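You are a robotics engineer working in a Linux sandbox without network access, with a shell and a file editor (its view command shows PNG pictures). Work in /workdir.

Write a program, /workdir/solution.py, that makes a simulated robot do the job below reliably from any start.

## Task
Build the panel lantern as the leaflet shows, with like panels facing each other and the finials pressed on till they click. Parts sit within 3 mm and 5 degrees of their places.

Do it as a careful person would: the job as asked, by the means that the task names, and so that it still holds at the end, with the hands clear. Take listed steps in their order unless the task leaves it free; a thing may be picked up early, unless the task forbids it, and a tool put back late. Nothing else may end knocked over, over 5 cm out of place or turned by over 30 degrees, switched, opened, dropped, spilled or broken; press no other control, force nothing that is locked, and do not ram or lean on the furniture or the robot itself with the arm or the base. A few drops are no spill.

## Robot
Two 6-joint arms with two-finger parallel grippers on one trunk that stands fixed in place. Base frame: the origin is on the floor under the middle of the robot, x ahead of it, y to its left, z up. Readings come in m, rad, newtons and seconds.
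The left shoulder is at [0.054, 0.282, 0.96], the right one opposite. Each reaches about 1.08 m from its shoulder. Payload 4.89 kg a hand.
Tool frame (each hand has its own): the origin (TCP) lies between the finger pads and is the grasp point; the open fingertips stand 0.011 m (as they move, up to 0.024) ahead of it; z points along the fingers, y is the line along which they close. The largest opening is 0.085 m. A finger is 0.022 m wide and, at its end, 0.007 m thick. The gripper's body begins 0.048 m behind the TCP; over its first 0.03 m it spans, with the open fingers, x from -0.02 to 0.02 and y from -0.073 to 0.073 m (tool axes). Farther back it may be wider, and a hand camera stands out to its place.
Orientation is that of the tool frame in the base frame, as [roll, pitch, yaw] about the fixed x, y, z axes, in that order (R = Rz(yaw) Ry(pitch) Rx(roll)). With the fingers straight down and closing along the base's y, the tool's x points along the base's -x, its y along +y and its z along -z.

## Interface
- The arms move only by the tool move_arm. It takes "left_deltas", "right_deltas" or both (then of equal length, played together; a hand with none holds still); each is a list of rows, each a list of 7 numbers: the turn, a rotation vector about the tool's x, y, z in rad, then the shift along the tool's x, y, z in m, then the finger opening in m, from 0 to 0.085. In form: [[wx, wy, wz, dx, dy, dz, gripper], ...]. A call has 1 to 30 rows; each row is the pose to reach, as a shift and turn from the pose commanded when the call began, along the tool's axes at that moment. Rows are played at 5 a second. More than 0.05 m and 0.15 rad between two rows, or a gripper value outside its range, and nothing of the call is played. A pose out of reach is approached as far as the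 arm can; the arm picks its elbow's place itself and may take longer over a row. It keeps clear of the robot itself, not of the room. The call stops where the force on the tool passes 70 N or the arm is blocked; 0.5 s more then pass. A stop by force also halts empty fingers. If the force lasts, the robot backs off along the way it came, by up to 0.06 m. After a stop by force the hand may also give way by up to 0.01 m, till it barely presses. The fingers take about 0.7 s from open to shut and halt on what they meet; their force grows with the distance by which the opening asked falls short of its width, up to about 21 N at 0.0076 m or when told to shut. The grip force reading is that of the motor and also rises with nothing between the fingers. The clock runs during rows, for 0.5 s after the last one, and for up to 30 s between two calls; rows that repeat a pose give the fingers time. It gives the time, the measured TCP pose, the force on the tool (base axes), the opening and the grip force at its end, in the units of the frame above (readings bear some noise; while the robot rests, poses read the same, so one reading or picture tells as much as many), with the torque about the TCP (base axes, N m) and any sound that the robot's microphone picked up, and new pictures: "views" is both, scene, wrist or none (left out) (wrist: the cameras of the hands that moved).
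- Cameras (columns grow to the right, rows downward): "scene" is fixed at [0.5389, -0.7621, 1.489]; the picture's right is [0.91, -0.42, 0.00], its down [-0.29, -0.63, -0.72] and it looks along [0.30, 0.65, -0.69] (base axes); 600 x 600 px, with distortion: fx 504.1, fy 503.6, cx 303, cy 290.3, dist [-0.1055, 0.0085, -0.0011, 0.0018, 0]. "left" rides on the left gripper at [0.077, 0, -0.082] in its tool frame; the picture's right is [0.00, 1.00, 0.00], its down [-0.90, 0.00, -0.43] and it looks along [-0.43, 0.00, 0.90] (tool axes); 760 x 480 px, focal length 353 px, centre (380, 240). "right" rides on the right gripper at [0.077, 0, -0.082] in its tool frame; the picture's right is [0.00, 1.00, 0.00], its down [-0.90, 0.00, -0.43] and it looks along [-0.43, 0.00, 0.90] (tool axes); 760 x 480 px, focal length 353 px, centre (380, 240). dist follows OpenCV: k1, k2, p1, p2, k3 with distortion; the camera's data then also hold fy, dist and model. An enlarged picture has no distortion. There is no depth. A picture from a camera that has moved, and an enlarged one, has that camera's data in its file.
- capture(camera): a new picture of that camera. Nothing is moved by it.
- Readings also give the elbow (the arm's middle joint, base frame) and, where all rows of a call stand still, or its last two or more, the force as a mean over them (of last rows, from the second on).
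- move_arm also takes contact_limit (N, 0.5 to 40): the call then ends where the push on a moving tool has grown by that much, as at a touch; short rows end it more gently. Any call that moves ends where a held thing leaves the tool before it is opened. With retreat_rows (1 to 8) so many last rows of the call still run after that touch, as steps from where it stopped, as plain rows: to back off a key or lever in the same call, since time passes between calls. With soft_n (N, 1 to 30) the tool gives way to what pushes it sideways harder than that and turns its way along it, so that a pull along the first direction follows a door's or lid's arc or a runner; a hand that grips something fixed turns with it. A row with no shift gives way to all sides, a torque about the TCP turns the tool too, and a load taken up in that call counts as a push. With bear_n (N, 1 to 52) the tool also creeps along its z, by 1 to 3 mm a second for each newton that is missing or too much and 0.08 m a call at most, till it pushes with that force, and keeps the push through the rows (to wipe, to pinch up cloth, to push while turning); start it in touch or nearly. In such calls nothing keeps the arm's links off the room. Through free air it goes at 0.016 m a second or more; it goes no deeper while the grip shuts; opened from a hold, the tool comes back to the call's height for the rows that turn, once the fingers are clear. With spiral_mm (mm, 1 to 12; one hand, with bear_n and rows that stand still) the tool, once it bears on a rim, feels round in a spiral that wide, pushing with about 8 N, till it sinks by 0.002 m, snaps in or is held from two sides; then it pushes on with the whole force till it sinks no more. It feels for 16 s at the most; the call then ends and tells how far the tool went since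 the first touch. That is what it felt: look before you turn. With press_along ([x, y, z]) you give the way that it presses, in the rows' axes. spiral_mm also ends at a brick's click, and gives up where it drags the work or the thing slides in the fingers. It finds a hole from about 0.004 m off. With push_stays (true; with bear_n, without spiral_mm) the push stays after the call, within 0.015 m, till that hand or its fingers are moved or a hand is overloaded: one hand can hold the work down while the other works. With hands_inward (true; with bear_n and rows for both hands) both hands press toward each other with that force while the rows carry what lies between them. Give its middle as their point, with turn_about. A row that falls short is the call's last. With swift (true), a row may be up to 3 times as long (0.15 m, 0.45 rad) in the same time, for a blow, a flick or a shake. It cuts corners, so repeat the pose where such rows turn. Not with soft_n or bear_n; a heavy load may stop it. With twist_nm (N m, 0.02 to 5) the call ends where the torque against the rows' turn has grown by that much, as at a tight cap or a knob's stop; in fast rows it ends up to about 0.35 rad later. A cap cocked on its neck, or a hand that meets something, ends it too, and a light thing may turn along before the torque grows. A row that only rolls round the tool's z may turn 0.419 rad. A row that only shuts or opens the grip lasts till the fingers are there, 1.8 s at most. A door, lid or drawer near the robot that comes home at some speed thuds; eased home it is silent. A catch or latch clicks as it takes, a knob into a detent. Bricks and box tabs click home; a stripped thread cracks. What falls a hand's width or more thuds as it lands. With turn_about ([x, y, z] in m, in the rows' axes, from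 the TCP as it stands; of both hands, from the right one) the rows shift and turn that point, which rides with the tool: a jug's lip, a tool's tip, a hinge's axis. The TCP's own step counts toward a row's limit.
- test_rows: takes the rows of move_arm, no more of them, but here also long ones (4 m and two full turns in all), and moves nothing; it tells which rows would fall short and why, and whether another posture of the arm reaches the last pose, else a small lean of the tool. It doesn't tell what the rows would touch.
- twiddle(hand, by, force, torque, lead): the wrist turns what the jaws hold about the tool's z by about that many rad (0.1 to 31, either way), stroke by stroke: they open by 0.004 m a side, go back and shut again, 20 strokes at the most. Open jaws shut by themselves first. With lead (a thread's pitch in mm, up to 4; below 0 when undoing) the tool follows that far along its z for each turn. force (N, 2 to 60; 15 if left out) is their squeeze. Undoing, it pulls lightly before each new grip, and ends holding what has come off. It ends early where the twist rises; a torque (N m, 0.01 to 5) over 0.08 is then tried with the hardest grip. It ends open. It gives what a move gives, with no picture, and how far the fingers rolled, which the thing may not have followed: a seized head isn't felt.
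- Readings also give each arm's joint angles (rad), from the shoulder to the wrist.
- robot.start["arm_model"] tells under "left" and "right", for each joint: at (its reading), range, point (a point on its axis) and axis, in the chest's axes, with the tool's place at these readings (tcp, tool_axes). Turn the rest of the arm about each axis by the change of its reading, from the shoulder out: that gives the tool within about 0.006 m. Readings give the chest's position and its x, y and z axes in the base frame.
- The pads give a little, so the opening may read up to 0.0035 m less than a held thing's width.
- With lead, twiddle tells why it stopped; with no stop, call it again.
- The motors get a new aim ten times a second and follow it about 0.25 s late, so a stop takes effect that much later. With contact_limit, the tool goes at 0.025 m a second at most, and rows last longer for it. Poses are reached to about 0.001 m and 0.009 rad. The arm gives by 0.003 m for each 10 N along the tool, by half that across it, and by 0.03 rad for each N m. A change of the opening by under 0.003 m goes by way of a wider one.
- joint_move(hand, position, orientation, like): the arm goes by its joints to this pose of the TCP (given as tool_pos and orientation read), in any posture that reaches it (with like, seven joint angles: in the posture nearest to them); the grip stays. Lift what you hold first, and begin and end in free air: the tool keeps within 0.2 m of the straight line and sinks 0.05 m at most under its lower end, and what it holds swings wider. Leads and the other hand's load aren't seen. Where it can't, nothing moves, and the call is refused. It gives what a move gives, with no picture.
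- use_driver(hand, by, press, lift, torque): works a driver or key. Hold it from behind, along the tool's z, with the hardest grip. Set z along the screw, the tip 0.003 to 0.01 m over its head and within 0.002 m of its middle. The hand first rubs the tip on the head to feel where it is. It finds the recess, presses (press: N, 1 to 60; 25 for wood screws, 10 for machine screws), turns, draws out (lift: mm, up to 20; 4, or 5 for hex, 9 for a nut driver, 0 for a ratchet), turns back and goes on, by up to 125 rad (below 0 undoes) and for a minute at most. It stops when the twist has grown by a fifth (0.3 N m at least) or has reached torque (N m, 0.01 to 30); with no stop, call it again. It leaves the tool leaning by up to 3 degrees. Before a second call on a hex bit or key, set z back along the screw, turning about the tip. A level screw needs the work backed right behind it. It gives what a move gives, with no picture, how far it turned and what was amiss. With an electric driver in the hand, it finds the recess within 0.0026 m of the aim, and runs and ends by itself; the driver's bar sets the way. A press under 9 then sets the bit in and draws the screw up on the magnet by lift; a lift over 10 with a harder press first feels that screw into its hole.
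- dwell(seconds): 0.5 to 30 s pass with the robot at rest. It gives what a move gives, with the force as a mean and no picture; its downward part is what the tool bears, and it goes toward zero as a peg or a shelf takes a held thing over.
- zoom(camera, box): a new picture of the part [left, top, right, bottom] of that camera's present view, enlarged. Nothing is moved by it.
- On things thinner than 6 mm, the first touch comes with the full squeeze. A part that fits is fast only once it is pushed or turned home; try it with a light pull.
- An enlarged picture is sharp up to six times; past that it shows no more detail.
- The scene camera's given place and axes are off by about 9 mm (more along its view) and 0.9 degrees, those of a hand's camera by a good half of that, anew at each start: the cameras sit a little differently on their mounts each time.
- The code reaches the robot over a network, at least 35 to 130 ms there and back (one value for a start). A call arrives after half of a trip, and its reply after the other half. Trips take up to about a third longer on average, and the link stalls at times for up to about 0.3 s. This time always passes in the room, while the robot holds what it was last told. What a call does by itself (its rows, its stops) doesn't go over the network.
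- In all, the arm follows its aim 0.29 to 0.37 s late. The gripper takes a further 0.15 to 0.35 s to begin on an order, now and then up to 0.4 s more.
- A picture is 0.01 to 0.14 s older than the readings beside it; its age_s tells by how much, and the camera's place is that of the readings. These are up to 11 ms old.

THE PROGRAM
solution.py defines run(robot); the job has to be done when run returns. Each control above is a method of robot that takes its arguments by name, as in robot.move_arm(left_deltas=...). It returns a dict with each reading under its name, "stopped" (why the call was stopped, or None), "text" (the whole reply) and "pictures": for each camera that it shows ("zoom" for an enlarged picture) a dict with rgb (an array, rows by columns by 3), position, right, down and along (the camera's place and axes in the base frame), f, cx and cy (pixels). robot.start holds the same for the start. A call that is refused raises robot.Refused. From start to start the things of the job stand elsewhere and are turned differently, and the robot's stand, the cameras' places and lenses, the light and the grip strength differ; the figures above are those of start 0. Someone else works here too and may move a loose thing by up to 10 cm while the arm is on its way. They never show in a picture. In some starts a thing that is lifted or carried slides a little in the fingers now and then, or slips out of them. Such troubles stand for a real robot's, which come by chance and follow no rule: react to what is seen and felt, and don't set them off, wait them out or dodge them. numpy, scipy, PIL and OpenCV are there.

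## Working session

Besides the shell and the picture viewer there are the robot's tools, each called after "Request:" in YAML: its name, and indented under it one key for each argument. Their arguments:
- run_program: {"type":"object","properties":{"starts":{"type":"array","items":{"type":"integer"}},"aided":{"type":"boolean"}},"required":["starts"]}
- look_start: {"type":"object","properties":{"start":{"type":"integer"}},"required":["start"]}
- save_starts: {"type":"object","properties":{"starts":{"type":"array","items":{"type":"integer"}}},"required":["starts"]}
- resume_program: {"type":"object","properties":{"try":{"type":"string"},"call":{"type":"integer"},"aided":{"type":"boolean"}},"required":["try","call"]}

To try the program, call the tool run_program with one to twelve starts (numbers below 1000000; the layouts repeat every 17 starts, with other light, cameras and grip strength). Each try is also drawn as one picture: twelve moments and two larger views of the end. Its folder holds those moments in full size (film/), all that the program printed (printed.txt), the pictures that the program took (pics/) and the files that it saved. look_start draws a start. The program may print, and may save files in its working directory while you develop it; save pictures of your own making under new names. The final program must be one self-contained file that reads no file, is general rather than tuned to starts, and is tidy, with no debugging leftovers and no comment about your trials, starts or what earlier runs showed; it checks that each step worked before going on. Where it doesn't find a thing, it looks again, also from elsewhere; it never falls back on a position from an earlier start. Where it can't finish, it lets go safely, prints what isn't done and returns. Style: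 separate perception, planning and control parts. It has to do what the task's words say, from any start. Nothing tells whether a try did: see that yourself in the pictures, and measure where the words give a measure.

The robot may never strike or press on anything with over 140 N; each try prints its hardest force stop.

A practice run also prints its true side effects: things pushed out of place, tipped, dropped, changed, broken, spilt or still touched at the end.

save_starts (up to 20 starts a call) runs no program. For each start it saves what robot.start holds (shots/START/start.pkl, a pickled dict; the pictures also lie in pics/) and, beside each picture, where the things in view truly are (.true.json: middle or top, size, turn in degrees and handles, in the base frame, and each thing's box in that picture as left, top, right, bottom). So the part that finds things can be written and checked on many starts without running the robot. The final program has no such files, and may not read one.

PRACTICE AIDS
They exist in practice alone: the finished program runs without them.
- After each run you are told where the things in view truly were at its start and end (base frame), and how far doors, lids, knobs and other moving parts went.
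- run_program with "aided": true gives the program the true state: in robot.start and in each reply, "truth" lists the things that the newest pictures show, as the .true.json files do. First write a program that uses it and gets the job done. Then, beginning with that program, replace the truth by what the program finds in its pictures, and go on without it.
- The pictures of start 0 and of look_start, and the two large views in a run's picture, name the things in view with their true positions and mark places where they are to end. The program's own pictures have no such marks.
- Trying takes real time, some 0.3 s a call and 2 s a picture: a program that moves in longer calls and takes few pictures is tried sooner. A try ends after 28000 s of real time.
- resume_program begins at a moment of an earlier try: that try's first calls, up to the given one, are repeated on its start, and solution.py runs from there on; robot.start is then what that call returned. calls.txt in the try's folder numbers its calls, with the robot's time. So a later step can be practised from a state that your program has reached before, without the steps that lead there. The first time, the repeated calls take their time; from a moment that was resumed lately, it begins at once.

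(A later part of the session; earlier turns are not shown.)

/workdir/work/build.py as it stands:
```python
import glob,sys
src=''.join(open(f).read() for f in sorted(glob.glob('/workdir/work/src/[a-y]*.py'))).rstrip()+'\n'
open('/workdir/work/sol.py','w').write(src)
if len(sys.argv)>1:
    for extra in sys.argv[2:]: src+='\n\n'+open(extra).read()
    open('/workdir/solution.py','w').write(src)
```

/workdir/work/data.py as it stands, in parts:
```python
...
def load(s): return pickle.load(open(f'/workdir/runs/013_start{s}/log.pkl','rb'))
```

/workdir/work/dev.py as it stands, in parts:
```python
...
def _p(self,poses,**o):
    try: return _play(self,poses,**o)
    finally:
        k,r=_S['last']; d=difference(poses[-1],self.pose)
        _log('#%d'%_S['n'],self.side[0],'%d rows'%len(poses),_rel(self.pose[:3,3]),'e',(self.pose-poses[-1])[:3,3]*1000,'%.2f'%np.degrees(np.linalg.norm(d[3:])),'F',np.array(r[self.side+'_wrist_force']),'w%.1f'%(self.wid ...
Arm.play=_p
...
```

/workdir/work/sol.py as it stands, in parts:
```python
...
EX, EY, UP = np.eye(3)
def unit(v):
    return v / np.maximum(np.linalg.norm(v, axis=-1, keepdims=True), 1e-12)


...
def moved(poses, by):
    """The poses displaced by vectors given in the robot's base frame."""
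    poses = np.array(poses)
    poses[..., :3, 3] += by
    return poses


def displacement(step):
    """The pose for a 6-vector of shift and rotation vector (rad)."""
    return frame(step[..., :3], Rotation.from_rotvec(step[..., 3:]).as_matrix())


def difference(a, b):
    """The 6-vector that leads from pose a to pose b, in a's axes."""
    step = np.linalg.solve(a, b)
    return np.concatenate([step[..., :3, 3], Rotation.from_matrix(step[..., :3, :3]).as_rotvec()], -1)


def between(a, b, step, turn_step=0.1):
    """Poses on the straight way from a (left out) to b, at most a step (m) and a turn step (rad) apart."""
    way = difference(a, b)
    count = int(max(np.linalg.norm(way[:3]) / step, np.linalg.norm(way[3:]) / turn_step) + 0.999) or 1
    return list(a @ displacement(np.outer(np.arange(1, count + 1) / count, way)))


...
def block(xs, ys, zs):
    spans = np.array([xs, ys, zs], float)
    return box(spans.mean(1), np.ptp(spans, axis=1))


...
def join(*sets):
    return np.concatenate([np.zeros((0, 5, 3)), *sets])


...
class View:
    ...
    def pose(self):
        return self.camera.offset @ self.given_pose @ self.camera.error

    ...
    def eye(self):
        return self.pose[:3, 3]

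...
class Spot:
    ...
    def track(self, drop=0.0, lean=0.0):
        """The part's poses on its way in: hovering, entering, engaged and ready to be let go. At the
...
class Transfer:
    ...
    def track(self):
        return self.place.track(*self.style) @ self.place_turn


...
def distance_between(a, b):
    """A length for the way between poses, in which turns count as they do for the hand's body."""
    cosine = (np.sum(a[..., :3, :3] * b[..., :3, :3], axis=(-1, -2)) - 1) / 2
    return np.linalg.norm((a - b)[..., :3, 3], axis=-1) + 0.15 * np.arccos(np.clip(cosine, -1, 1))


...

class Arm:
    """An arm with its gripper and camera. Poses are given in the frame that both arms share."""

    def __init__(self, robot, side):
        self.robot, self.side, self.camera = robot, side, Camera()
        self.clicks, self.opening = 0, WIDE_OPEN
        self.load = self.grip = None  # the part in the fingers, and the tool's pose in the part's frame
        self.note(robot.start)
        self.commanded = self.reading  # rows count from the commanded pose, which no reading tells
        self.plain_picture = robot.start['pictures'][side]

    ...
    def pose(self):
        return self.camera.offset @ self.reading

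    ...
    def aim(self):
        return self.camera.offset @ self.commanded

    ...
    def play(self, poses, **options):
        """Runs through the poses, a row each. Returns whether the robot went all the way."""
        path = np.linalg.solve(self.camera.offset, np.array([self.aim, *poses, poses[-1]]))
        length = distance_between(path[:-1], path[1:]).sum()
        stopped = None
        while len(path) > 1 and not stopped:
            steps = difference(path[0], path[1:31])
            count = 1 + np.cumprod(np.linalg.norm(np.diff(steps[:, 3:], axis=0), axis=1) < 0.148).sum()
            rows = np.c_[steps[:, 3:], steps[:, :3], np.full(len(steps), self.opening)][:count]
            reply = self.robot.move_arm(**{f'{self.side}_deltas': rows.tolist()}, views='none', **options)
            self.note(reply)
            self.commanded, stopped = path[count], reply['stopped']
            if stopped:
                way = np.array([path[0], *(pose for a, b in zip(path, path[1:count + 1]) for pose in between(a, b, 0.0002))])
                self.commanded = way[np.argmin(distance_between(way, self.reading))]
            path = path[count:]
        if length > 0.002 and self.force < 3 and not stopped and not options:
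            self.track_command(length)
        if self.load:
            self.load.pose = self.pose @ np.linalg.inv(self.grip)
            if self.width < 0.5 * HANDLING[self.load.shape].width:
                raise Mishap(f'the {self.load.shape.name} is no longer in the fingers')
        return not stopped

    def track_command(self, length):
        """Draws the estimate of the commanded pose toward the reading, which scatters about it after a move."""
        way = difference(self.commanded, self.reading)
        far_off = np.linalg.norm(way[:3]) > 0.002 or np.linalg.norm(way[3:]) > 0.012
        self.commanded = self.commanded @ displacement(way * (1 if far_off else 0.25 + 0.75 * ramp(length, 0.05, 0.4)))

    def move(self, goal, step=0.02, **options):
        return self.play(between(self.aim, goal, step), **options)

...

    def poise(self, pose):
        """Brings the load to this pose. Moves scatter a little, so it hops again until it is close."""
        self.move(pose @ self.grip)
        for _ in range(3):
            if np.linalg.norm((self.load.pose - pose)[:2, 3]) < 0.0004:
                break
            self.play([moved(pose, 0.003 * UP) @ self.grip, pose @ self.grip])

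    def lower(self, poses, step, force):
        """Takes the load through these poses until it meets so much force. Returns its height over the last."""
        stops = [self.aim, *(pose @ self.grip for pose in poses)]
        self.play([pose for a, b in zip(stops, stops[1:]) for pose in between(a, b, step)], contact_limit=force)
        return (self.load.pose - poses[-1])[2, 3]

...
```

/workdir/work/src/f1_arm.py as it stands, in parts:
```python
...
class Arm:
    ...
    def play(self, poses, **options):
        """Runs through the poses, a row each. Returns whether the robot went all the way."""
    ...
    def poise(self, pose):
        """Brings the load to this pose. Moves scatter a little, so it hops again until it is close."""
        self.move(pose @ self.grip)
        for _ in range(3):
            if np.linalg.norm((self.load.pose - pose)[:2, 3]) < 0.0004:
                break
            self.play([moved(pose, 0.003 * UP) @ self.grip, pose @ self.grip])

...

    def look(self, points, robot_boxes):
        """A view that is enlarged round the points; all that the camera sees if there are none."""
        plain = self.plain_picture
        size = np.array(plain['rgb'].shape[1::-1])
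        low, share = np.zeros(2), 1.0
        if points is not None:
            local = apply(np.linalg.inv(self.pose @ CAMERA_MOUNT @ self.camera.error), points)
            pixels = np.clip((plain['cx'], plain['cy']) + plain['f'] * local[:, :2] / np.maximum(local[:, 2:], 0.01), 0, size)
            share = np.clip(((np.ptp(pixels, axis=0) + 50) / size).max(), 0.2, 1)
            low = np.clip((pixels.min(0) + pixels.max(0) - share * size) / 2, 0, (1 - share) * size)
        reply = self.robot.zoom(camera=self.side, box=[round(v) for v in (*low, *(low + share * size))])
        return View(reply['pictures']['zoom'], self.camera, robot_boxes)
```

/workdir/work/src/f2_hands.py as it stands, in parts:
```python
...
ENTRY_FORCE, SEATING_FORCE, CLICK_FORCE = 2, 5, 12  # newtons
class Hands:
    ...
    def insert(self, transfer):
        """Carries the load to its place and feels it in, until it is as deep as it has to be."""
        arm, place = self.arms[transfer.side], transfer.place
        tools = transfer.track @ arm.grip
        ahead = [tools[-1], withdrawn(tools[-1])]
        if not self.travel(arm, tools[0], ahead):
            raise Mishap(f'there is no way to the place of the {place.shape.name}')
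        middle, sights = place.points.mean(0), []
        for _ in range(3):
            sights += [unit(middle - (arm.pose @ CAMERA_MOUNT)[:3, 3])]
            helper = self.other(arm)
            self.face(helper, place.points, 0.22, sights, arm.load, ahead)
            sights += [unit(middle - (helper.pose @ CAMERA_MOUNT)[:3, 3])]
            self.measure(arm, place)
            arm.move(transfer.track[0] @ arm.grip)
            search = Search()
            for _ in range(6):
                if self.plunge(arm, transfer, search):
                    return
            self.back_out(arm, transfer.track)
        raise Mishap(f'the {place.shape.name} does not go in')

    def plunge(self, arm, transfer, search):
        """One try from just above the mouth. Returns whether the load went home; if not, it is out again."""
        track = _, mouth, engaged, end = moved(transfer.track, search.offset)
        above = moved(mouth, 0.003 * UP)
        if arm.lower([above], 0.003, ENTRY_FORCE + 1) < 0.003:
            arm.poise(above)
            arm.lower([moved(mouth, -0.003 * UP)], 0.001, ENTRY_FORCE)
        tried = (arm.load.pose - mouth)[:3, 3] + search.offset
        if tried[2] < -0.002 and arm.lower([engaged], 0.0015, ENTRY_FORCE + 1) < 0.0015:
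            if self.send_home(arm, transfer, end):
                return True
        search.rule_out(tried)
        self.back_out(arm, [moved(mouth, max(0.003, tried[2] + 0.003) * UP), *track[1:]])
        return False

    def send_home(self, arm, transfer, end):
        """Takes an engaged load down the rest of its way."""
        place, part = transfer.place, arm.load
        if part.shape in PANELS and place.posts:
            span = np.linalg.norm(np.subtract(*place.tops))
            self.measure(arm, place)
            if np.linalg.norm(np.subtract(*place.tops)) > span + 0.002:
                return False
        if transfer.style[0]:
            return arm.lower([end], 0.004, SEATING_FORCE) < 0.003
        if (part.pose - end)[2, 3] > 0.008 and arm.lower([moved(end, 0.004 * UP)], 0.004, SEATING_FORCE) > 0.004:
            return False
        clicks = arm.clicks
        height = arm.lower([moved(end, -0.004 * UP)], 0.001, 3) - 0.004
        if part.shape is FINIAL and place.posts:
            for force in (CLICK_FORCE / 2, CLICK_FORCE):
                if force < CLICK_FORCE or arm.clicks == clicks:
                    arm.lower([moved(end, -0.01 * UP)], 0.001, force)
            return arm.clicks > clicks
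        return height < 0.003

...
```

```bash
cd /workdir/work; cat > t_dr2.py <<'E'
import pickle,numpy as np,collections
from sol import *
np.set_printoptions(precision=2,suppress=True,linewidth=200)
for s in (5,3):
    out=pickle.load(open(f'/workdir/runs/018_start{s}/out.pkl','rb'))
    E=np.array([(o[2]-o[1])[:3,3]*1000 for o in out])
    print('start',s,'mean',E[1:261].mean(0),'sd',E[1:261].std(0))
    g=collections.defaultdict(list)
    for i in range(2,261):
        g[out[i][0][:2]].append((E[i-1],E[i],out[i][0][2],out[i][0][3]))
    for k in sorted(g):
        a=np.array([x[0] for x in g[k]]); b=np.array([x[1] for x in g[k]]); sg=np.array([x[2] for x in g[k]]); lim=np.array([x[3] for x in g[k]])
        rho=(a*b)[:,:2].sum()/(a*a)[:,:2].sum()
        print(k,len(a),'rho %.2f'%rho,'innov',(b-rho*a).std(0),'sd',b.std(0),'dir',(b*sg[:,None]).mean(0),'lim sd',b[lim==1].std(),b[lim==0].std())
    for i in range(1,25): print(out[i][0],E[i])
    for i in range(264,len(out),4):
        print(' | '.join('%5.1f %5.1f %5.1f'%tuple(E[j]) for j in range(i,i+4)), 'z %.1f'%(out[i+3][2][2,3]*1000), out[i+3][6], (out[i+3][3] or '')[:20])
E
python3 t_dr2.py
```

```text
start 5 mean [0.27 0.27 0.4 ] sd [0.64 0.59 0.68]
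(1, 0.7) 24 rho 0.48 innov [0.43 0.48 0.67] sd [0.55 0.47 0.79] dir [-0.05  0.15 -0.1 ] lim sd 0.4985025587672424 0.6875398978323902
(1, 1.5) 24 rho 0.71 innov [0.73 0.54 0.48] sd [0.79 0.78 0.67] dir [ 0.   -0.29 -0.18] lim sd 0.7298036576264176 0.7705769844013954
(1, 3) 28 rho 0.59 innov [0.53 0.49 0.62] sd [0.65 0.49 0.74] dir [0.05 0.19 0.02] lim sd 0.6345896257076532 0.6655720179749172
(1, 6) 24 rho 0.70 innov [0.62 0.6  0.59] sd [0.81 0.63 0.63] dir [-0.01  0.02 -0.13] lim sd 0.6983390789122416 0.6971447500119452
(1, 15) 31 rho 0.28 innov [0.69 0.73 0.91] sd [0.71 0.72 0.99] dir [-0.06 -0.1  -0.28] lim sd 0.7462833078064234 0.8859057015038776
(2, 1.5) 24 rho 0.71 innov [0.38 0.39 0.35] sd [0.56 0.57 0.58] dir [ 0.03 -0.2  -0.11] lim sd 0.563964143856349 0.5756035479776178
(3, 1) 23 rho 0.38 innov [0.47 0.52 0.57] sd [0.51 0.51 0.64] dir [-0.03  0.12  0.01] lim sd 0.5998677102838922 0.5048190266393217
(3, 3) 36 rho 0.47 innov [0.54 0.5  0.53] sd [0.61 0.51 0.48] dir [-0.01 -0.1  -0.09] lim sd 0.49956428202914943 0.5563605279287841
(6, 1) 26 rho 0.45 innov [0.43 0.55 0.4 ] sd [0.47 0.56 0.38] dir [-0.08 -0.06 -0.22] lim sd 0.48676939555034426 0.4676374741788184
(10, 0.3) 19 rho 0.26 innov [0.51 0.51 0.44] sd [0.46 0.55 0.42] dir [ 0.19 -0.03  0.3 ] lim sd 0.40551750202000614 0.553614386454173
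(1, 15, 1, 0) [-0.5  0.9  2.4]
(2, 1.5, -1, 1) [0.2 1.  1.5]
(6, 1, -1, 0) [0.1 0.5 0.8]
(10, 0.3, -1, 1) [-0.7  0.2  0.1]
(1, 0.7, -1, 0) [ 0.3  0.5 -0.4]
(1, 1.5, -1, 1) [-0.7  0.1  0.3]
(3, 3, -1, 0) [-0.8  0.4 -0.7]
(10, 0.3, 1, 1) [ 0.4 -0.5  0.5]
(1, 3, 1, 0) [ 0.5 -0.6  0.4]
(1, 6, 1, 1) [ 0.2 -0.5 -0.7]
(3, 3, -1, 0) [-0.9  0.4 -0.4]
(1, 15, 1, 1) [-0.5 -0.4 -1.5]
(1, 3, -1, 0) [-0.7  0.3 -1.3]
(3, 3, -1, 1) [-0.1  0.5  0.3]
(1, 3, 1, 0) [-0.1  0.6  0.2]
(1, 15, -1, 1) [-0.3  1.3  0.1]
(3, 1, 1, 0) [ 0.   0.1 -0.4]
(2, 1.5, 1, 1) [-0.1  0.2 -0.2]
(1, 0.7, 1, 0) [-0.1  0.2 -0.9]
(1, 0.7, 1, 1) [-0.3  0.3 -0.5]
(3, 3, 1, 0) [ 0.1 -0.4  0.1]
(6, 1, -1, 1) [0.3 0.4 0.4]
(3, 3, 1, 0) [-0.7  0.2  0.1]
(2, 1.5, -1, 1) [-0.5  0.2  0.2]
  2.7  -0.5   0.6 |   1.3  -0.8   1.1 |   1.5  -0.7  -0.3 |   1.3   0.2   5.0 z 763.8 [0.1, 0.9, 0.1] stopped in row 6 (le
  1.1   0.1   0.7 |   0.2  -0.1  -0.1 |   0.7   0.1  -0.8 |   1.0  -0.1   4.9 z 763.7 [-0.2, 0.8, -0.1] stopped in row 8 (le
  0.5   1.2   0.9 |   0.8   0.2   0.8 |   1.3   0.1   0.9 |   0.4   0.6   5.1 z 763.9 [-0.3, -0.2, 0.1] stopped in row 7 (le
  0.4   0.6   1.0 |   0.7  -0.1  -0.2 |   0.8   0.1   0.3 |   0.9   0.1   5.1 z 763.9 [0.0, 0.2, 0.1] stopped in row 7 (le
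  1.0  -0.1  -0.1 |   0.7   0.3  -0.2 |   0.6   0.1   0.8 |   1.5   0.7   5.0 z 763.8 [0.0, -0.2, 1.3] stopped in row 6 (le
  1.6   0.8   0.1 |   0.6   0.4  -0.1 |   0.6   0.4  -0.2 |   0.4   0.4   5.0 z 763.8 [-0.7, 0.0, 0.3] stopped in row 7 (le
  1.2   0.6   0.7 |   0.5   0.4   0.6 |   0.8  -0.4   0.5 |   0.9  -0.5   5.2 z 764.0 [-0.9, 0.3, 0.9] stopped in row 7 (le
  1.5  -0.4   0.5 |   0.7  -0.8   0.0 |   1.5   0.8   0.0 |   1.0  -0.9   5.2 z 764.0 [0.0, -0.8, 0.7] stopped in row 6 (le
  0.6   0.1   0.4 |   0.0  -0.1   0.4 |   0.2  -0.1   0.1 |   0.0  -1.0   5.3 z 764.1 [0.4, -0.8, -0.8] stopped in row 6 (le
  0.8   0.2  -0.3 |   1.1  -0.4   0.5 |  -0.2   0.4  -0.8 |   0.9  -0.5   5.1 z 763.9 [0.0, 0.0, 1.4] stopped in row 6 (le
  0.5   1.5  -0.3 |  -0.2   0.5  -1.4 |  -0.3   0.4  -0.3 |   0.1   0.4   5.2 z 764.0 [0.0, 0.3, 0.4] stopped in row 6 (le
  1.0   0.7   0.6 |   1.4  -0.3   0.2 |   0.3  -0.5   0.3 |   0.3   0.0   5.2 z 764.0 [-0.3, -0.2, 1.4] stopped in row 6 (le
  0.0   0.8  -0.8 |   0.2   0.6   0.0 |   0.2   0.6   0.4 |   1.3   0.0   5.0 z 763.8 [0.1, 0.1, 0.4] stopped in row 6 (le
  2.4   0.3   0.8 |   1.5  -0.9   0.8 |   0.8  -1.1   0.7 |   1.5   0.1   5.2 z 764.0 [-0.1, 0.0, 0.1] stopped in row 7 (le
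  1.3   0.2   0.5 |   0.8  -1.0   1.0 |   0.3   0.2   1.1 |   1.4   0.4   5.0 z 763.8 [0.6, 0.0, 0.5] stopped in row 7 (le
  1.2   0.4   0.7 |   1.6  -0.8   0.8 |   0.4  -0.1   0.9 |   0.5  -0.1   5.1 z 763.9 [0.5, -0.2, 0.4] stopped in row 6 (le
 -0.5  -0.4  -0.2 |  -0.5  -0.4  -0.2 |   0.3   0.0   0.1 |   0.6   0.7   5.0 z 763.8 [0.4, -0.7, 0.9] stopped in row 6 (le
 -0.1   0.4  -0.1 |   0.2  -0.5   0.7 |   0.2  -0.5   0.5 |   0.6  -0.3   5.0 z 763.8 [0.4, -0.2, 0.2] stopped in row 6 (le
  0.7  -0.3   0.2 |   0.6  -0.4   0.0 |   0.6  -0.4   0.0 |   0.9  -0.3   5.0 z 763.8 [0.5, -0.1, 1.3] stopped in row 7 (le
  0.4  -0.3  -0.1 |   0.4  -0.3  -0.1 |   1.3   0.8   0.9 |   1.6  -0.2   5.0 z 763.8 [0.2, -0.2, 0.5] stopped in row 7 (le
  0.8  -0.1  -0.5 |   0.8  -0.2  -0.7 |   0.8  -0.2  -0.7 |   0.7  -0.5   5.0 z 763.8 [-0.2, -0.4, -0.2] stopped in row 5 (le
  0.7  -0.5  -0.4 |   0.7  -0.6  -0.3 |   0.8  -0.6   0.8 |   1.2  -0.2   5.2 z 764.0 [0.2, 0.2, 0.3] stopped in row 7 (le
  1.2  -0.5  -0.7 |   0.8   0.5  -0.3 |   0.6   0.3  -0.9 |   0.9  -0.7   5.1 z 763.9 [0.1, 0.2, 0.6] stopped in row 6 (le
  0.7  -0.4  -0.4 |   1.8  -0.2  -0.8 |   1.5   0.6   0.0 |   1.2  -0.6   5.2 z 764.0 [0.0, -0.4, 1.1] stopped in row 7 (le
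  0.9   0.5  -0.3 |   1.0   0.1   0.7 |   1.0   0.1   0.7 |   0.8   0.2   5.1 z 763.9 [-0.3, -0.1, -0.4] stopped in row 6 (le
  1.1  -0.6  -0.3 |   0.0  -0.1  -0.4 |   0.8  -0.7  -0.6 |   0.4  -0.9   5.2 z 764.0 [0.3, 0.3, 0.9] stopped in row 7 (le
  0.3   0.1  -0.3 |   0.5   0.1  -0.6 |   0.6   0.1   0.2 |   0.7  -0.6   5.0 z 763.8 [0.1, 0.7, -0.4] stopped in row 6 (le
  1.2   0.9   0.1 |   1.2   0.0   2.1 |   1.3  -0.1   0.8 |   1.3  -0.2   5.0 z 763.8 [0.8, -0.1, 0.3] stopped in row 8 (le
  0.6   1.4   1.0 |   0.8   0.4   0.5 |   0.9  -0.6   0.0 |   0.9   0.8   5.0 z 763.8 [0.3, 0.1, 0.6] stopped in row 8 (le
  0.1  -0.3   0.6 |   0.1  -0.3  -0.2 |   1.1  -0.1  -0.3 |   0.5  -0.3   5.0 z 763.8 [0.4, 0.5, -0.1] stopped in row 7 (le
start 3 mean [ 0.38 -0.03  0.31] sd [0.65 0.62 0.65]
(1, 0.7) 24 rho 0.82 innov [0.41 0.42 0.53] sd [0.58 0.6  0.65] dir [0.15 0.11 0.21] lim sd 0.7195296436515435 0.6258465871261155
(1, 1.5) 24 rho 0.86 innov [0.48 0.39 0.45] sd [0.54 0.57 0.48] dir [-0.27 -0.15 -0.31] lim sd 0.6444117006304052 0.6096355924284212
(1, 3) 28 rho 0.61 innov [0.46 0.43 0.54] sd [0.67 0.47 0.63] dir [ 0.03 -0.    0.02] lim sd 0.6036312282531632 0.6278207949863484
(1, 6) 24 rho 0.65 innov [0.43 0.49 0.53] sd [0.54 0.65 0.56] dir [-0.14 -0.1  -0.19] lim sd 0.6069746369301378 0.6009765715119254
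(1, 15) 31 rho 0.93 innov [0.65 0.68 0.84] sd [0.82 0.91 0.94] dir [ 0.13 -0.03 -0.26] lim sd 0.8851668815332407 0.8945088583434101
(2, 1.5) 24 rho 0.23 innov [0.55 0.43 0.65] sd [0.55 0.44 0.71] dir [-0.13  0.13 -0.21] lim sd 0.5283622494716309 0.6580695674135131
(3, 1) 23 rho 0.30 innov [0.62 0.46 0.59] sd [0.62 0.49 0.64] dir [0.14 0.17 0.02] lim sd 0.5622880048993009 0.7280015677036403
(3, 3) 36 rho 0.55 innov [0.61 0.61 0.72] sd [0.71 0.66 0.69] dir [-0.09  0.21 -0.18] lim sd 0.6894486972740815 0.7276929551927112
(6, 1) 26 rho 0.21 innov [0.47 0.63 0.29] sd [0.48 0.61 0.29] dir [ 0.03  0.08 -0.05] lim sd 0.5050592802268162 0.4698868489260369
(10, 0.3) 19 rho 0.05 innov [0.61 0.55 0.42] sd [0.6  0.55 0.43] dir [ 0.06 -0.17  0.04] lim sd 0.4991350543381961 0.6173059749158466
(1, 15, 1, 0) [-0.8 -0.3  1.2]
(2, 1.5, -1, 1) [ 0.6 -0.6  0.2]
(6, 1, -1, 0) [0. 0. 0.]
(10, 0.3, -1, 1) [-0.6  0.9  0.3]
(1, 0.7, -1, 0) [-0.5  0.6 -0.3]
(1, 1.5, -1, 1) [1.  0.6 0.3]
(3, 3, -1, 0) [ 1.6  1.3 -1.1]
(10, 0.3, 1, 1) [-0.3  0.3 -0.3]
(1, 3, 1, 0) [-1.2  0.4  0.3]
(1, 6, 1, 1) [-1.1  0.2  0.1]
(3, 3, -1, 0) [-0.3  1.   0. ]
(1, 15, 1, 1) [-0.1  1.1  0.1]
(1, 3, -1, 0) [-0.1  0.9 -0.2]
(3, 3, -1, 1) [-0.4 -0.4  0.6]
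(1, 3, 1, 0) [ 0.4  0.1 -0.8]
(1, 15, -1, 1) [ 0.4  1.5 -0.9]
(3, 1, 1, 0) [ 0.3 -0.2 -0. ]
(2, 1.5, 1, 1) [-0.3  0.5  0.1]
(1, 0.7, 1, 0) [-0.4  0.7  0.6]
(1, 0.7, 1, 1) [0.5 1.2 1. ]
(3, 3, 1, 0) [ 0.6  1.3 -1. ]
(6, 1, -1, 1) [ 0.1  0.6 -0.4]
(3, 3, 1, 0) [-0.8  0.   0. ]
(2, 1.5, -1, 1) [ 0.  -0.7 -0.3]
  1.4   0.6   0.1 |   0.6  -0.2   0.7 |   1.0  -1.0   1.0 |   1.2   0.4   4.9 z 763.8 [0.7, 0.1, 0.3] stopped in row 7 (le
  1.7   0.0  -0.6 |   0.4   0.2   0.9 |   0.4   0.1   0.4 |   0.5   0.1   5.0 z 763.9 [1.0, 0.1, 1.5] stopped in row 9 (le
  1.2  -1.1  -1.6 |   0.5  -0.1  -1.6 |   1.1   0.4  -1.7 |   1.3  -0.4   4.9 z 763.8 [-0.4, -0.8, 0.3] stopped in row 4 (le
  1.3  -0.3   1.0 |   1.3   0.1   2.4 |   1.5   1.3   1.0 |   1.0  -0.4   5.0 z 763.9 [0.0, -0.6, 1.3] stopped in row 9 (le
  1.4  -0.8  -0.3 |   0.9  -0.2  -0.3 |   0.5   0.6  -1.5 |   0.5  -0.1   5.0 z 763.9 [1.4, 0.0, 0.6] stopped in row 6 (le
  1.1  -0.3   1.0 |   0.8  -0.5   0.0 |   1.1   1.1  -0.2 |   1.5   0.4   5.0 z 763.9 [-0.8, 0.5, 0.9] stopped in row 7 (le
  1.6   0.6   0.2 |   1.2   0.0   0.9 |   1.2   0.0   0.6 |   0.5  -0.3   5.1 z 764.0 [-0.1, 0.2, 0.0] stopped in row 7 (le
  0.6   1.0  -0.1 |  -0.1   0.4  -0.2 |  -0.1   0.5  -0.3 |   1.3   0.1   4.8 z 763.7 [-0.6, -0.3, -0.1] stopped in row 6 (le
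  0.9  -1.6   0.9 |   2.0  -0.9   0.5 |   1.3   0.1   0.2 |   0.5  -0.1   4.8 z 763.7 [-0.9, 0.7, 0.5] stopped in row 7 (le
  1.2   0.6   0.7 |   1.7  -0.2   0.4 |   1.7  -0.2   0.6 |   1.2  -0.3   5.1 z 764.0 [0.2, 0.7, 1.7] stopped in row 8 (le
  1.5   0.0  -1.2 |   1.3  -0.2  -0.1 |   1.2  -0.1   0.4 |   0.4  -0.7   4.9 z 763.8 [1.1, 0.3, 1.2] stopped in row 7 (le
  0.5   0.4   0.7 |   0.5   0.3  -0.6 |   0.5   0.2   1.1 |   0.7  -0.6   5.0 z 763.9 [0.1, -0.1, 0.5] stopped in row 7 (le
 -0.2  -0.4   0.3 |  -0.2  -0.4   0.3 |   0.9   0.5  -0.1 |   1.1  -0.5   5.0 z 763.9 [-0.4, -0.1, 0.3] stopped in row 7 (le
  0.5   0.3   0.3 |   0.6   0.2  -0.2 |   1.1  -0.7  -0.9 |   0.4   0.3   5.2 z 764.1 [-0.6, -0.9, 0.6] stopped in row 6 (le
  0.0   0.9  -0.6 |   0.1   0.9   0.4 |   0.7   0.2  -0.8 |   0.8  -0.5   4.9 z 763.8 [0.4, 0.3, 0.0] stopped in row 6 (le
  1.1  -0.5   0.5 |   2.0   0.1   0.1 |   0.8   0.1   0.8 |   0.4  -0.1   5.2 z 764.1 [0.0, 0.4, -0.3] stopped in row 7 (le
  1.4   0.5  -0.6 |   1.5   0.3   0.3 |   1.1  -0.7   0.6 |   1.2   0.5   5.0 z 763.9 [1.0, -0.3, -0.2] stopped in row 7 (le
  1.4   0.3  -0.2 |   0.6   1.4  -0.2 |   0.8   1.4   0.2 |   1.0   0.2   4.9 z 763.8 [-0.2, 0.1, -0.3] stopped in row 8 (le
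  1.3   0.1   1.1 |   1.2   0.1   0.8 |   1.1   0.2  -0.9 |   0.7   1.1   4.8 z 763.7 [0.4, 0.3, 0.5] stopped in row 6 (le
 -0.1   0.5   0.8 |   1.2   0.5   0.1 |   0.7  -0.1  -0.1 |   1.7  -0.7   5.0 z 763.9 [-0.4, -0.4, 0.9] stopped in row 8 (le
  1.1   0.2   0.1 |   1.2   0.1   0.7 |   1.2   0.1   0.4 |   1.0  -0.2   5.2 z 764.1 [0.3, -0.1, 1.1] stopped in row 7 (le
  1.9  -1.1   0.9 |   1.4  -0.4   0.6 |   1.5   0.9  -0.1 |   0.9   0.5   5.1 z 764.0 [-0.4, -0.8, -0.3] stopped in row 6 (le
  0.9   0.3  -0.5 |   3.0   0.4  -0.7 |   1.8   0.9  -0.4 |   1.2  -0.5   5.1 z 764.0 [0.1, 0.3, 0.9] stopped in row 7 (le
  0.9  -0.8  -0.7 |   1.1  -0.7  -0.2 |   1.0  -0.6   0.2 |   1.5   0.3   5.0 z 763.9 [0.3, 0.4, 0.3] stopped in row 7 (le
  2.3  -0.8  -0.4 |   1.0  -0.7  -0.5 |   1.7   0.0  -0.6 |   0.1   0.2   5.1 z 764.0 [-0.8, 0.3, 0.0] stopped in row 6 (le
  1.6   0.2  -0.1 |   0.8  -0.2  -0.7 |   0.8  -0.1  -1.0 |   1.4   0.2   5.1 z 764.0 [-0.3, 0.5, 0.4] stopped in row 8 (le
  1.0  -0.3  -0.1 |   1.0  -0.3  -0.4 |   0.9   1.2  -0.7 |   1.2   0.2   4.9 z 763.8 [-0.3, -0.3, 0.9] stopped in row 6 (le
  0.3  -0.6  -0.2 |   0.5  -0.5   1.3 |   1.2   0.1   1.0 |   0.4  -0.4   5.1 z 764.0 [-0.5, 0.0, 0.3] stopped in row 9 (le
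  0.6  -0.3   0.5 |   1.1   0.0   0.3 |   0.9   0.2   1.0 |   0.5  -0.1   4.9 z 763.8 [0.5, 0.2, 0.6] stopped in row 6 (le
  0.7  -0.3   0.4 |   0.7  -0.4   0.1 |   1.3   0.1   0.3 |   1.8   0.2   5.0 z 763.9 [0.2, -0.1, 0.1] stopped in row 7 (le
```

```bash
cd /workdir/work; python3 - <<'E'
import re
p='src/f1_arm.py'; s=open(p).read()
s=s.replace('''class Arm:
    """An arm with its gripper''','''class Command:
    """A Kalman filter for the commanded pose, from which rows count but which no reading tells.
    Its state is the small shift and turn, about the base frame's origin, by which `pose` is off."""

    def __init__(self, reading):
        self.restart(reading)

    def restart(self, reading):
        self.pose = reading
        inverse = np.linalg.inv(self.lever)
        self.doubt = inverse @ np.diag(np.repeat([0.0015, 0.004], 3) ** 2) @ inverse.T

    @property
    def lever(self):
        return np.block([[np.eye(3), np.cross(self.pose[:3, 3], np.eye(3))], [np.zeros((3, 3)), np.eye(3)]])

    def stop(self, path, reading):
        """A move was cut short somewhere near the reading."""
        way = np.array([path[0], *(pose for a, b in zip(path, path[1:]) for pose in between(a, b, 0.0002))])
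        nearest = np.argmin(distance_between(way, reading))
        heading = unit((way[min(nearest + 1, len(way) - 1)] - way[max(nearest - 1, 0)])[:3, 3])
        self.pose = way[nearest]
        self.doubt[:3, :3] += 0.001 ** 2 * np.outer(heading, heading)

    def observe(self, reading, length):
        """After a free move of this length the reading scatters about the commanded pose."""
        miss = np.r_[(reading - self.pose)[:3, 3], self.pose[:3, :3] @ difference(self.pose, reading)[3:]]
        if np.linalg.norm(miss[:3]) > 0.006 or np.linalg.norm(miss[3:]) > 0.02:
            return self.restart(reading)
        scatter = np.repeat([0.0013, 0.003] if length > 0.1 else [0.0009, 0.02], 3)
        lever = self.lever
        self.doubt[:3, :3] += (0.00005 + 0.0005 * length) ** 2 * np.eye(3)
        gain = self.doubt @ lever.T @ np.linalg.inv(lever @ self.doubt @ lever.T + np.diag(scatter ** 2))
        self.pose = displacement(gain @ miss) @ self.pose
        self.doubt -= gain @ lever @ self.doubt


class Arm:
    """An arm with its gripper''')
s=s.replace("        self.commanded = self.reading  # rows count from the commanded pose, which no reading tells\n","        self.command = Command(self.reading)\n")
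s=s.replace("return self.camera.offset @ self.commanded","return self.camera.offset @ self.command.pose")
s=s.replace('''            self.commanded, stopped = path[count], reply['stopped']
            if stopped:
                way = np.array([path[0], *(pose for a, b in zip(path, path[1:count + 1]) for pose in between(a, b, 0.0002))])
                self.commanded = way[np.argmin(distance_between(way, self.reading))]
            path = path[count:]
        if length > 0.002 and self.force < 3 and not stopped and not options:
            self.track_command(length)
''','''            self.command.pose, stopped = path[count], reply['stopped']
            if stopped:
                self.command.stop(path[:count + 1], self.reading)
            path = path[count:]
        if length > 0.002 and self.force < 2 and not stopped:
            self.command.observe(self.reading, length)
''')
a=s.index('    def track_command'); b=s.index('    def move(self')
s=s[:a]+s[b:]
a=s.index('    def poise'); b=s.index('    def lower(self')
s=s[:a]+s[b:]
open(p,'w').write(s)
E
python3 build.py; cat > t_kf.py <<'E'
import pickle,numpy as np
from sol import *
np.set_printoptions(precision=2,suppress=True,linewidth=200)
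for f in ('017_start5','017_start11','018_start5','018_start3'):
    out=pickle.load(open(f'/workdir/runs/{f}/out.pkl','rb'))
    K=Command(out[0][2]); E=[];E0=[]
    for a,b in zip(out,out[1:]):
        step=np.linalg.solve(a[1],b[1])
        if a[3]: step=np.linalg.solve(np.r_[a[1][:2],[[*a[1][2,:3],a[2][2,3]]],a[1][3:]],b[1])
        goal=K.pose@step; L=distance_between(K.pose,goal)
        if b[3]: K.stop(np.array([K.pose,goal]),b[2]); continue
        K.pose=goal
        if L<0.1: E.append((b[2]-K.pose)[:3,3]*1000); E0.append((b[2]-b[1])[:3,3]*1000)
        K.observe(b[2],max(L,0.006))
    E=np.array(E);E0=np.array(E0); print(f,np.sqrt((E**2).mean(0)),np.sqrt((E0**2).mean(0)),'last',np.sqrt((E[-60:]**2).mean(0)),np.sqrt((E0[-60:]**2).mean(0)),np.sqrt(np.diag(K.lever@K.doubt@K.lever.T))*1000)
E
python3 t_kf.py
```

```text
017_start5 [0.7  0.75 0.75] [0.7  0.88 0.75] last [0.71 0.78 0.7 ] [0.73 0.89 0.7 ] [0.26 0.26 0.26 0.51 0.61 0.49]
017_start11 [0.27 0.34 0.32] [0.37 0.36 0.42] last [0.27 0.36 0.3 ] [0.34 0.4  0.45] [0.26 0.26 0.26 0.51 0.61 0.49]
018_start5 [0.57 0.57 0.64] [0.76 0.62 0.75] last [0.57 0.55 0.56] [0.89 0.55 0.64] [0.22 0.22 1.11 0.81 0.8  0.9 ]
018_start3 [0.59 0.62 0.65] [0.87 0.61 0.72] last [0.57 0.55 0.62] [1.16 0.54 0.6 ] [0.22 0.22 1.11 0.81 0.8  0.9 ]
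```

```bash
cd /workdir/work; python3 - <<'E'
p='src/f1_arm.py'; s=open(p).read()
a=s.index('    def lower(self'); b=s.index('    def look(self')
s=s[:a]+'''    def lower(self, force, *legs):
        """Takes the load along the legs, each a pose and the length of the steps to it, until it meets
        so much force. Returns its height over the last pose."""
        poses = [self.aim]
        for pose, step in legs:
            poses += between(poses[-1], pose @ self.grip, step)
        self.play(poses[1:], contact_limit=force)
        return (self.load.pose - legs[-1][0])[2, 3]

'''+s[b:]
open(p,'w').write(s)
p='src/f2_hands.py'; s=open(p).read()
s=s.replace('''        above = moved(mouth, 0.003 * UP)
        if arm.lower([above], 0.003, ENTRY_FORCE + 1) < 0.003:
            arm.poise(above)
            arm.lower([moved(mouth, -0.003 * UP)], 0.001, ENTRY_FORCE)
''','''        arm.lower(ENTRY_FORCE, (moved(mouth, 0.003 * UP), 0.003), (moved(mouth, -0.003 * UP), 0.001))
''')
s=s.replace("arm.lower([engaged], 0.0015, ENTRY_FORCE + 1)","arm.lower(ENTRY_FORCE + 1, (engaged, 0.0015))")
s=s.replace("arm.lower([end], 0.004, SEATING_FORCE)","arm.lower(SEATING_FORCE, (end, 0.004))")
s=s.replace("arm.lower([moved(end, 0.004 * UP)], 0.004, SEATING_FORCE)","arm.lower(SEATING_FORCE, (moved(end, 0.004 * UP), 0.004))")
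s=s.replace("arm.lower([moved(end, -0.004 * UP)], 0.001, 3)","arm.lower(3, (moved(end, -0.004 * UP), 0.001))")
s=s.replace("arm.lower([moved(end, -0.01 * UP)], 0.001, force)","arm.lower(force, (moved(end, -0.01 * UP), 0.001))")
s=s.replace("            arm.move(transfer.track[0] @ arm.grip)\n            search","            arm.move(transfer.track[0] @ arm.grip)\n            search")
open(p,'w').write(s)
E
sed -i "s/(r\['stopped'\] or '')\[:70\].replace('the force on the tool changed by as much as was asked','touch')/(r['stopped'] or '').replace('the force on the tool changed by as much as was asked','touch')[:160]/" dev.py
grep -n "stopped" dev.py | cut -c1-50; grep -m3 -o "stopped in row.*" ../runs/016_start5/log.txt; python3 build.py x dev.py
```

```text
19:        _log('#%d'%_S['n'],self.side[0],'%d row
stopped in row 8 (left hand): the force on the tool changed by as much
stopped in row 5 (left hand): the force on the tool changed by as much
stopped in row 3 (right hand): the force on the tool changed by as muc
```

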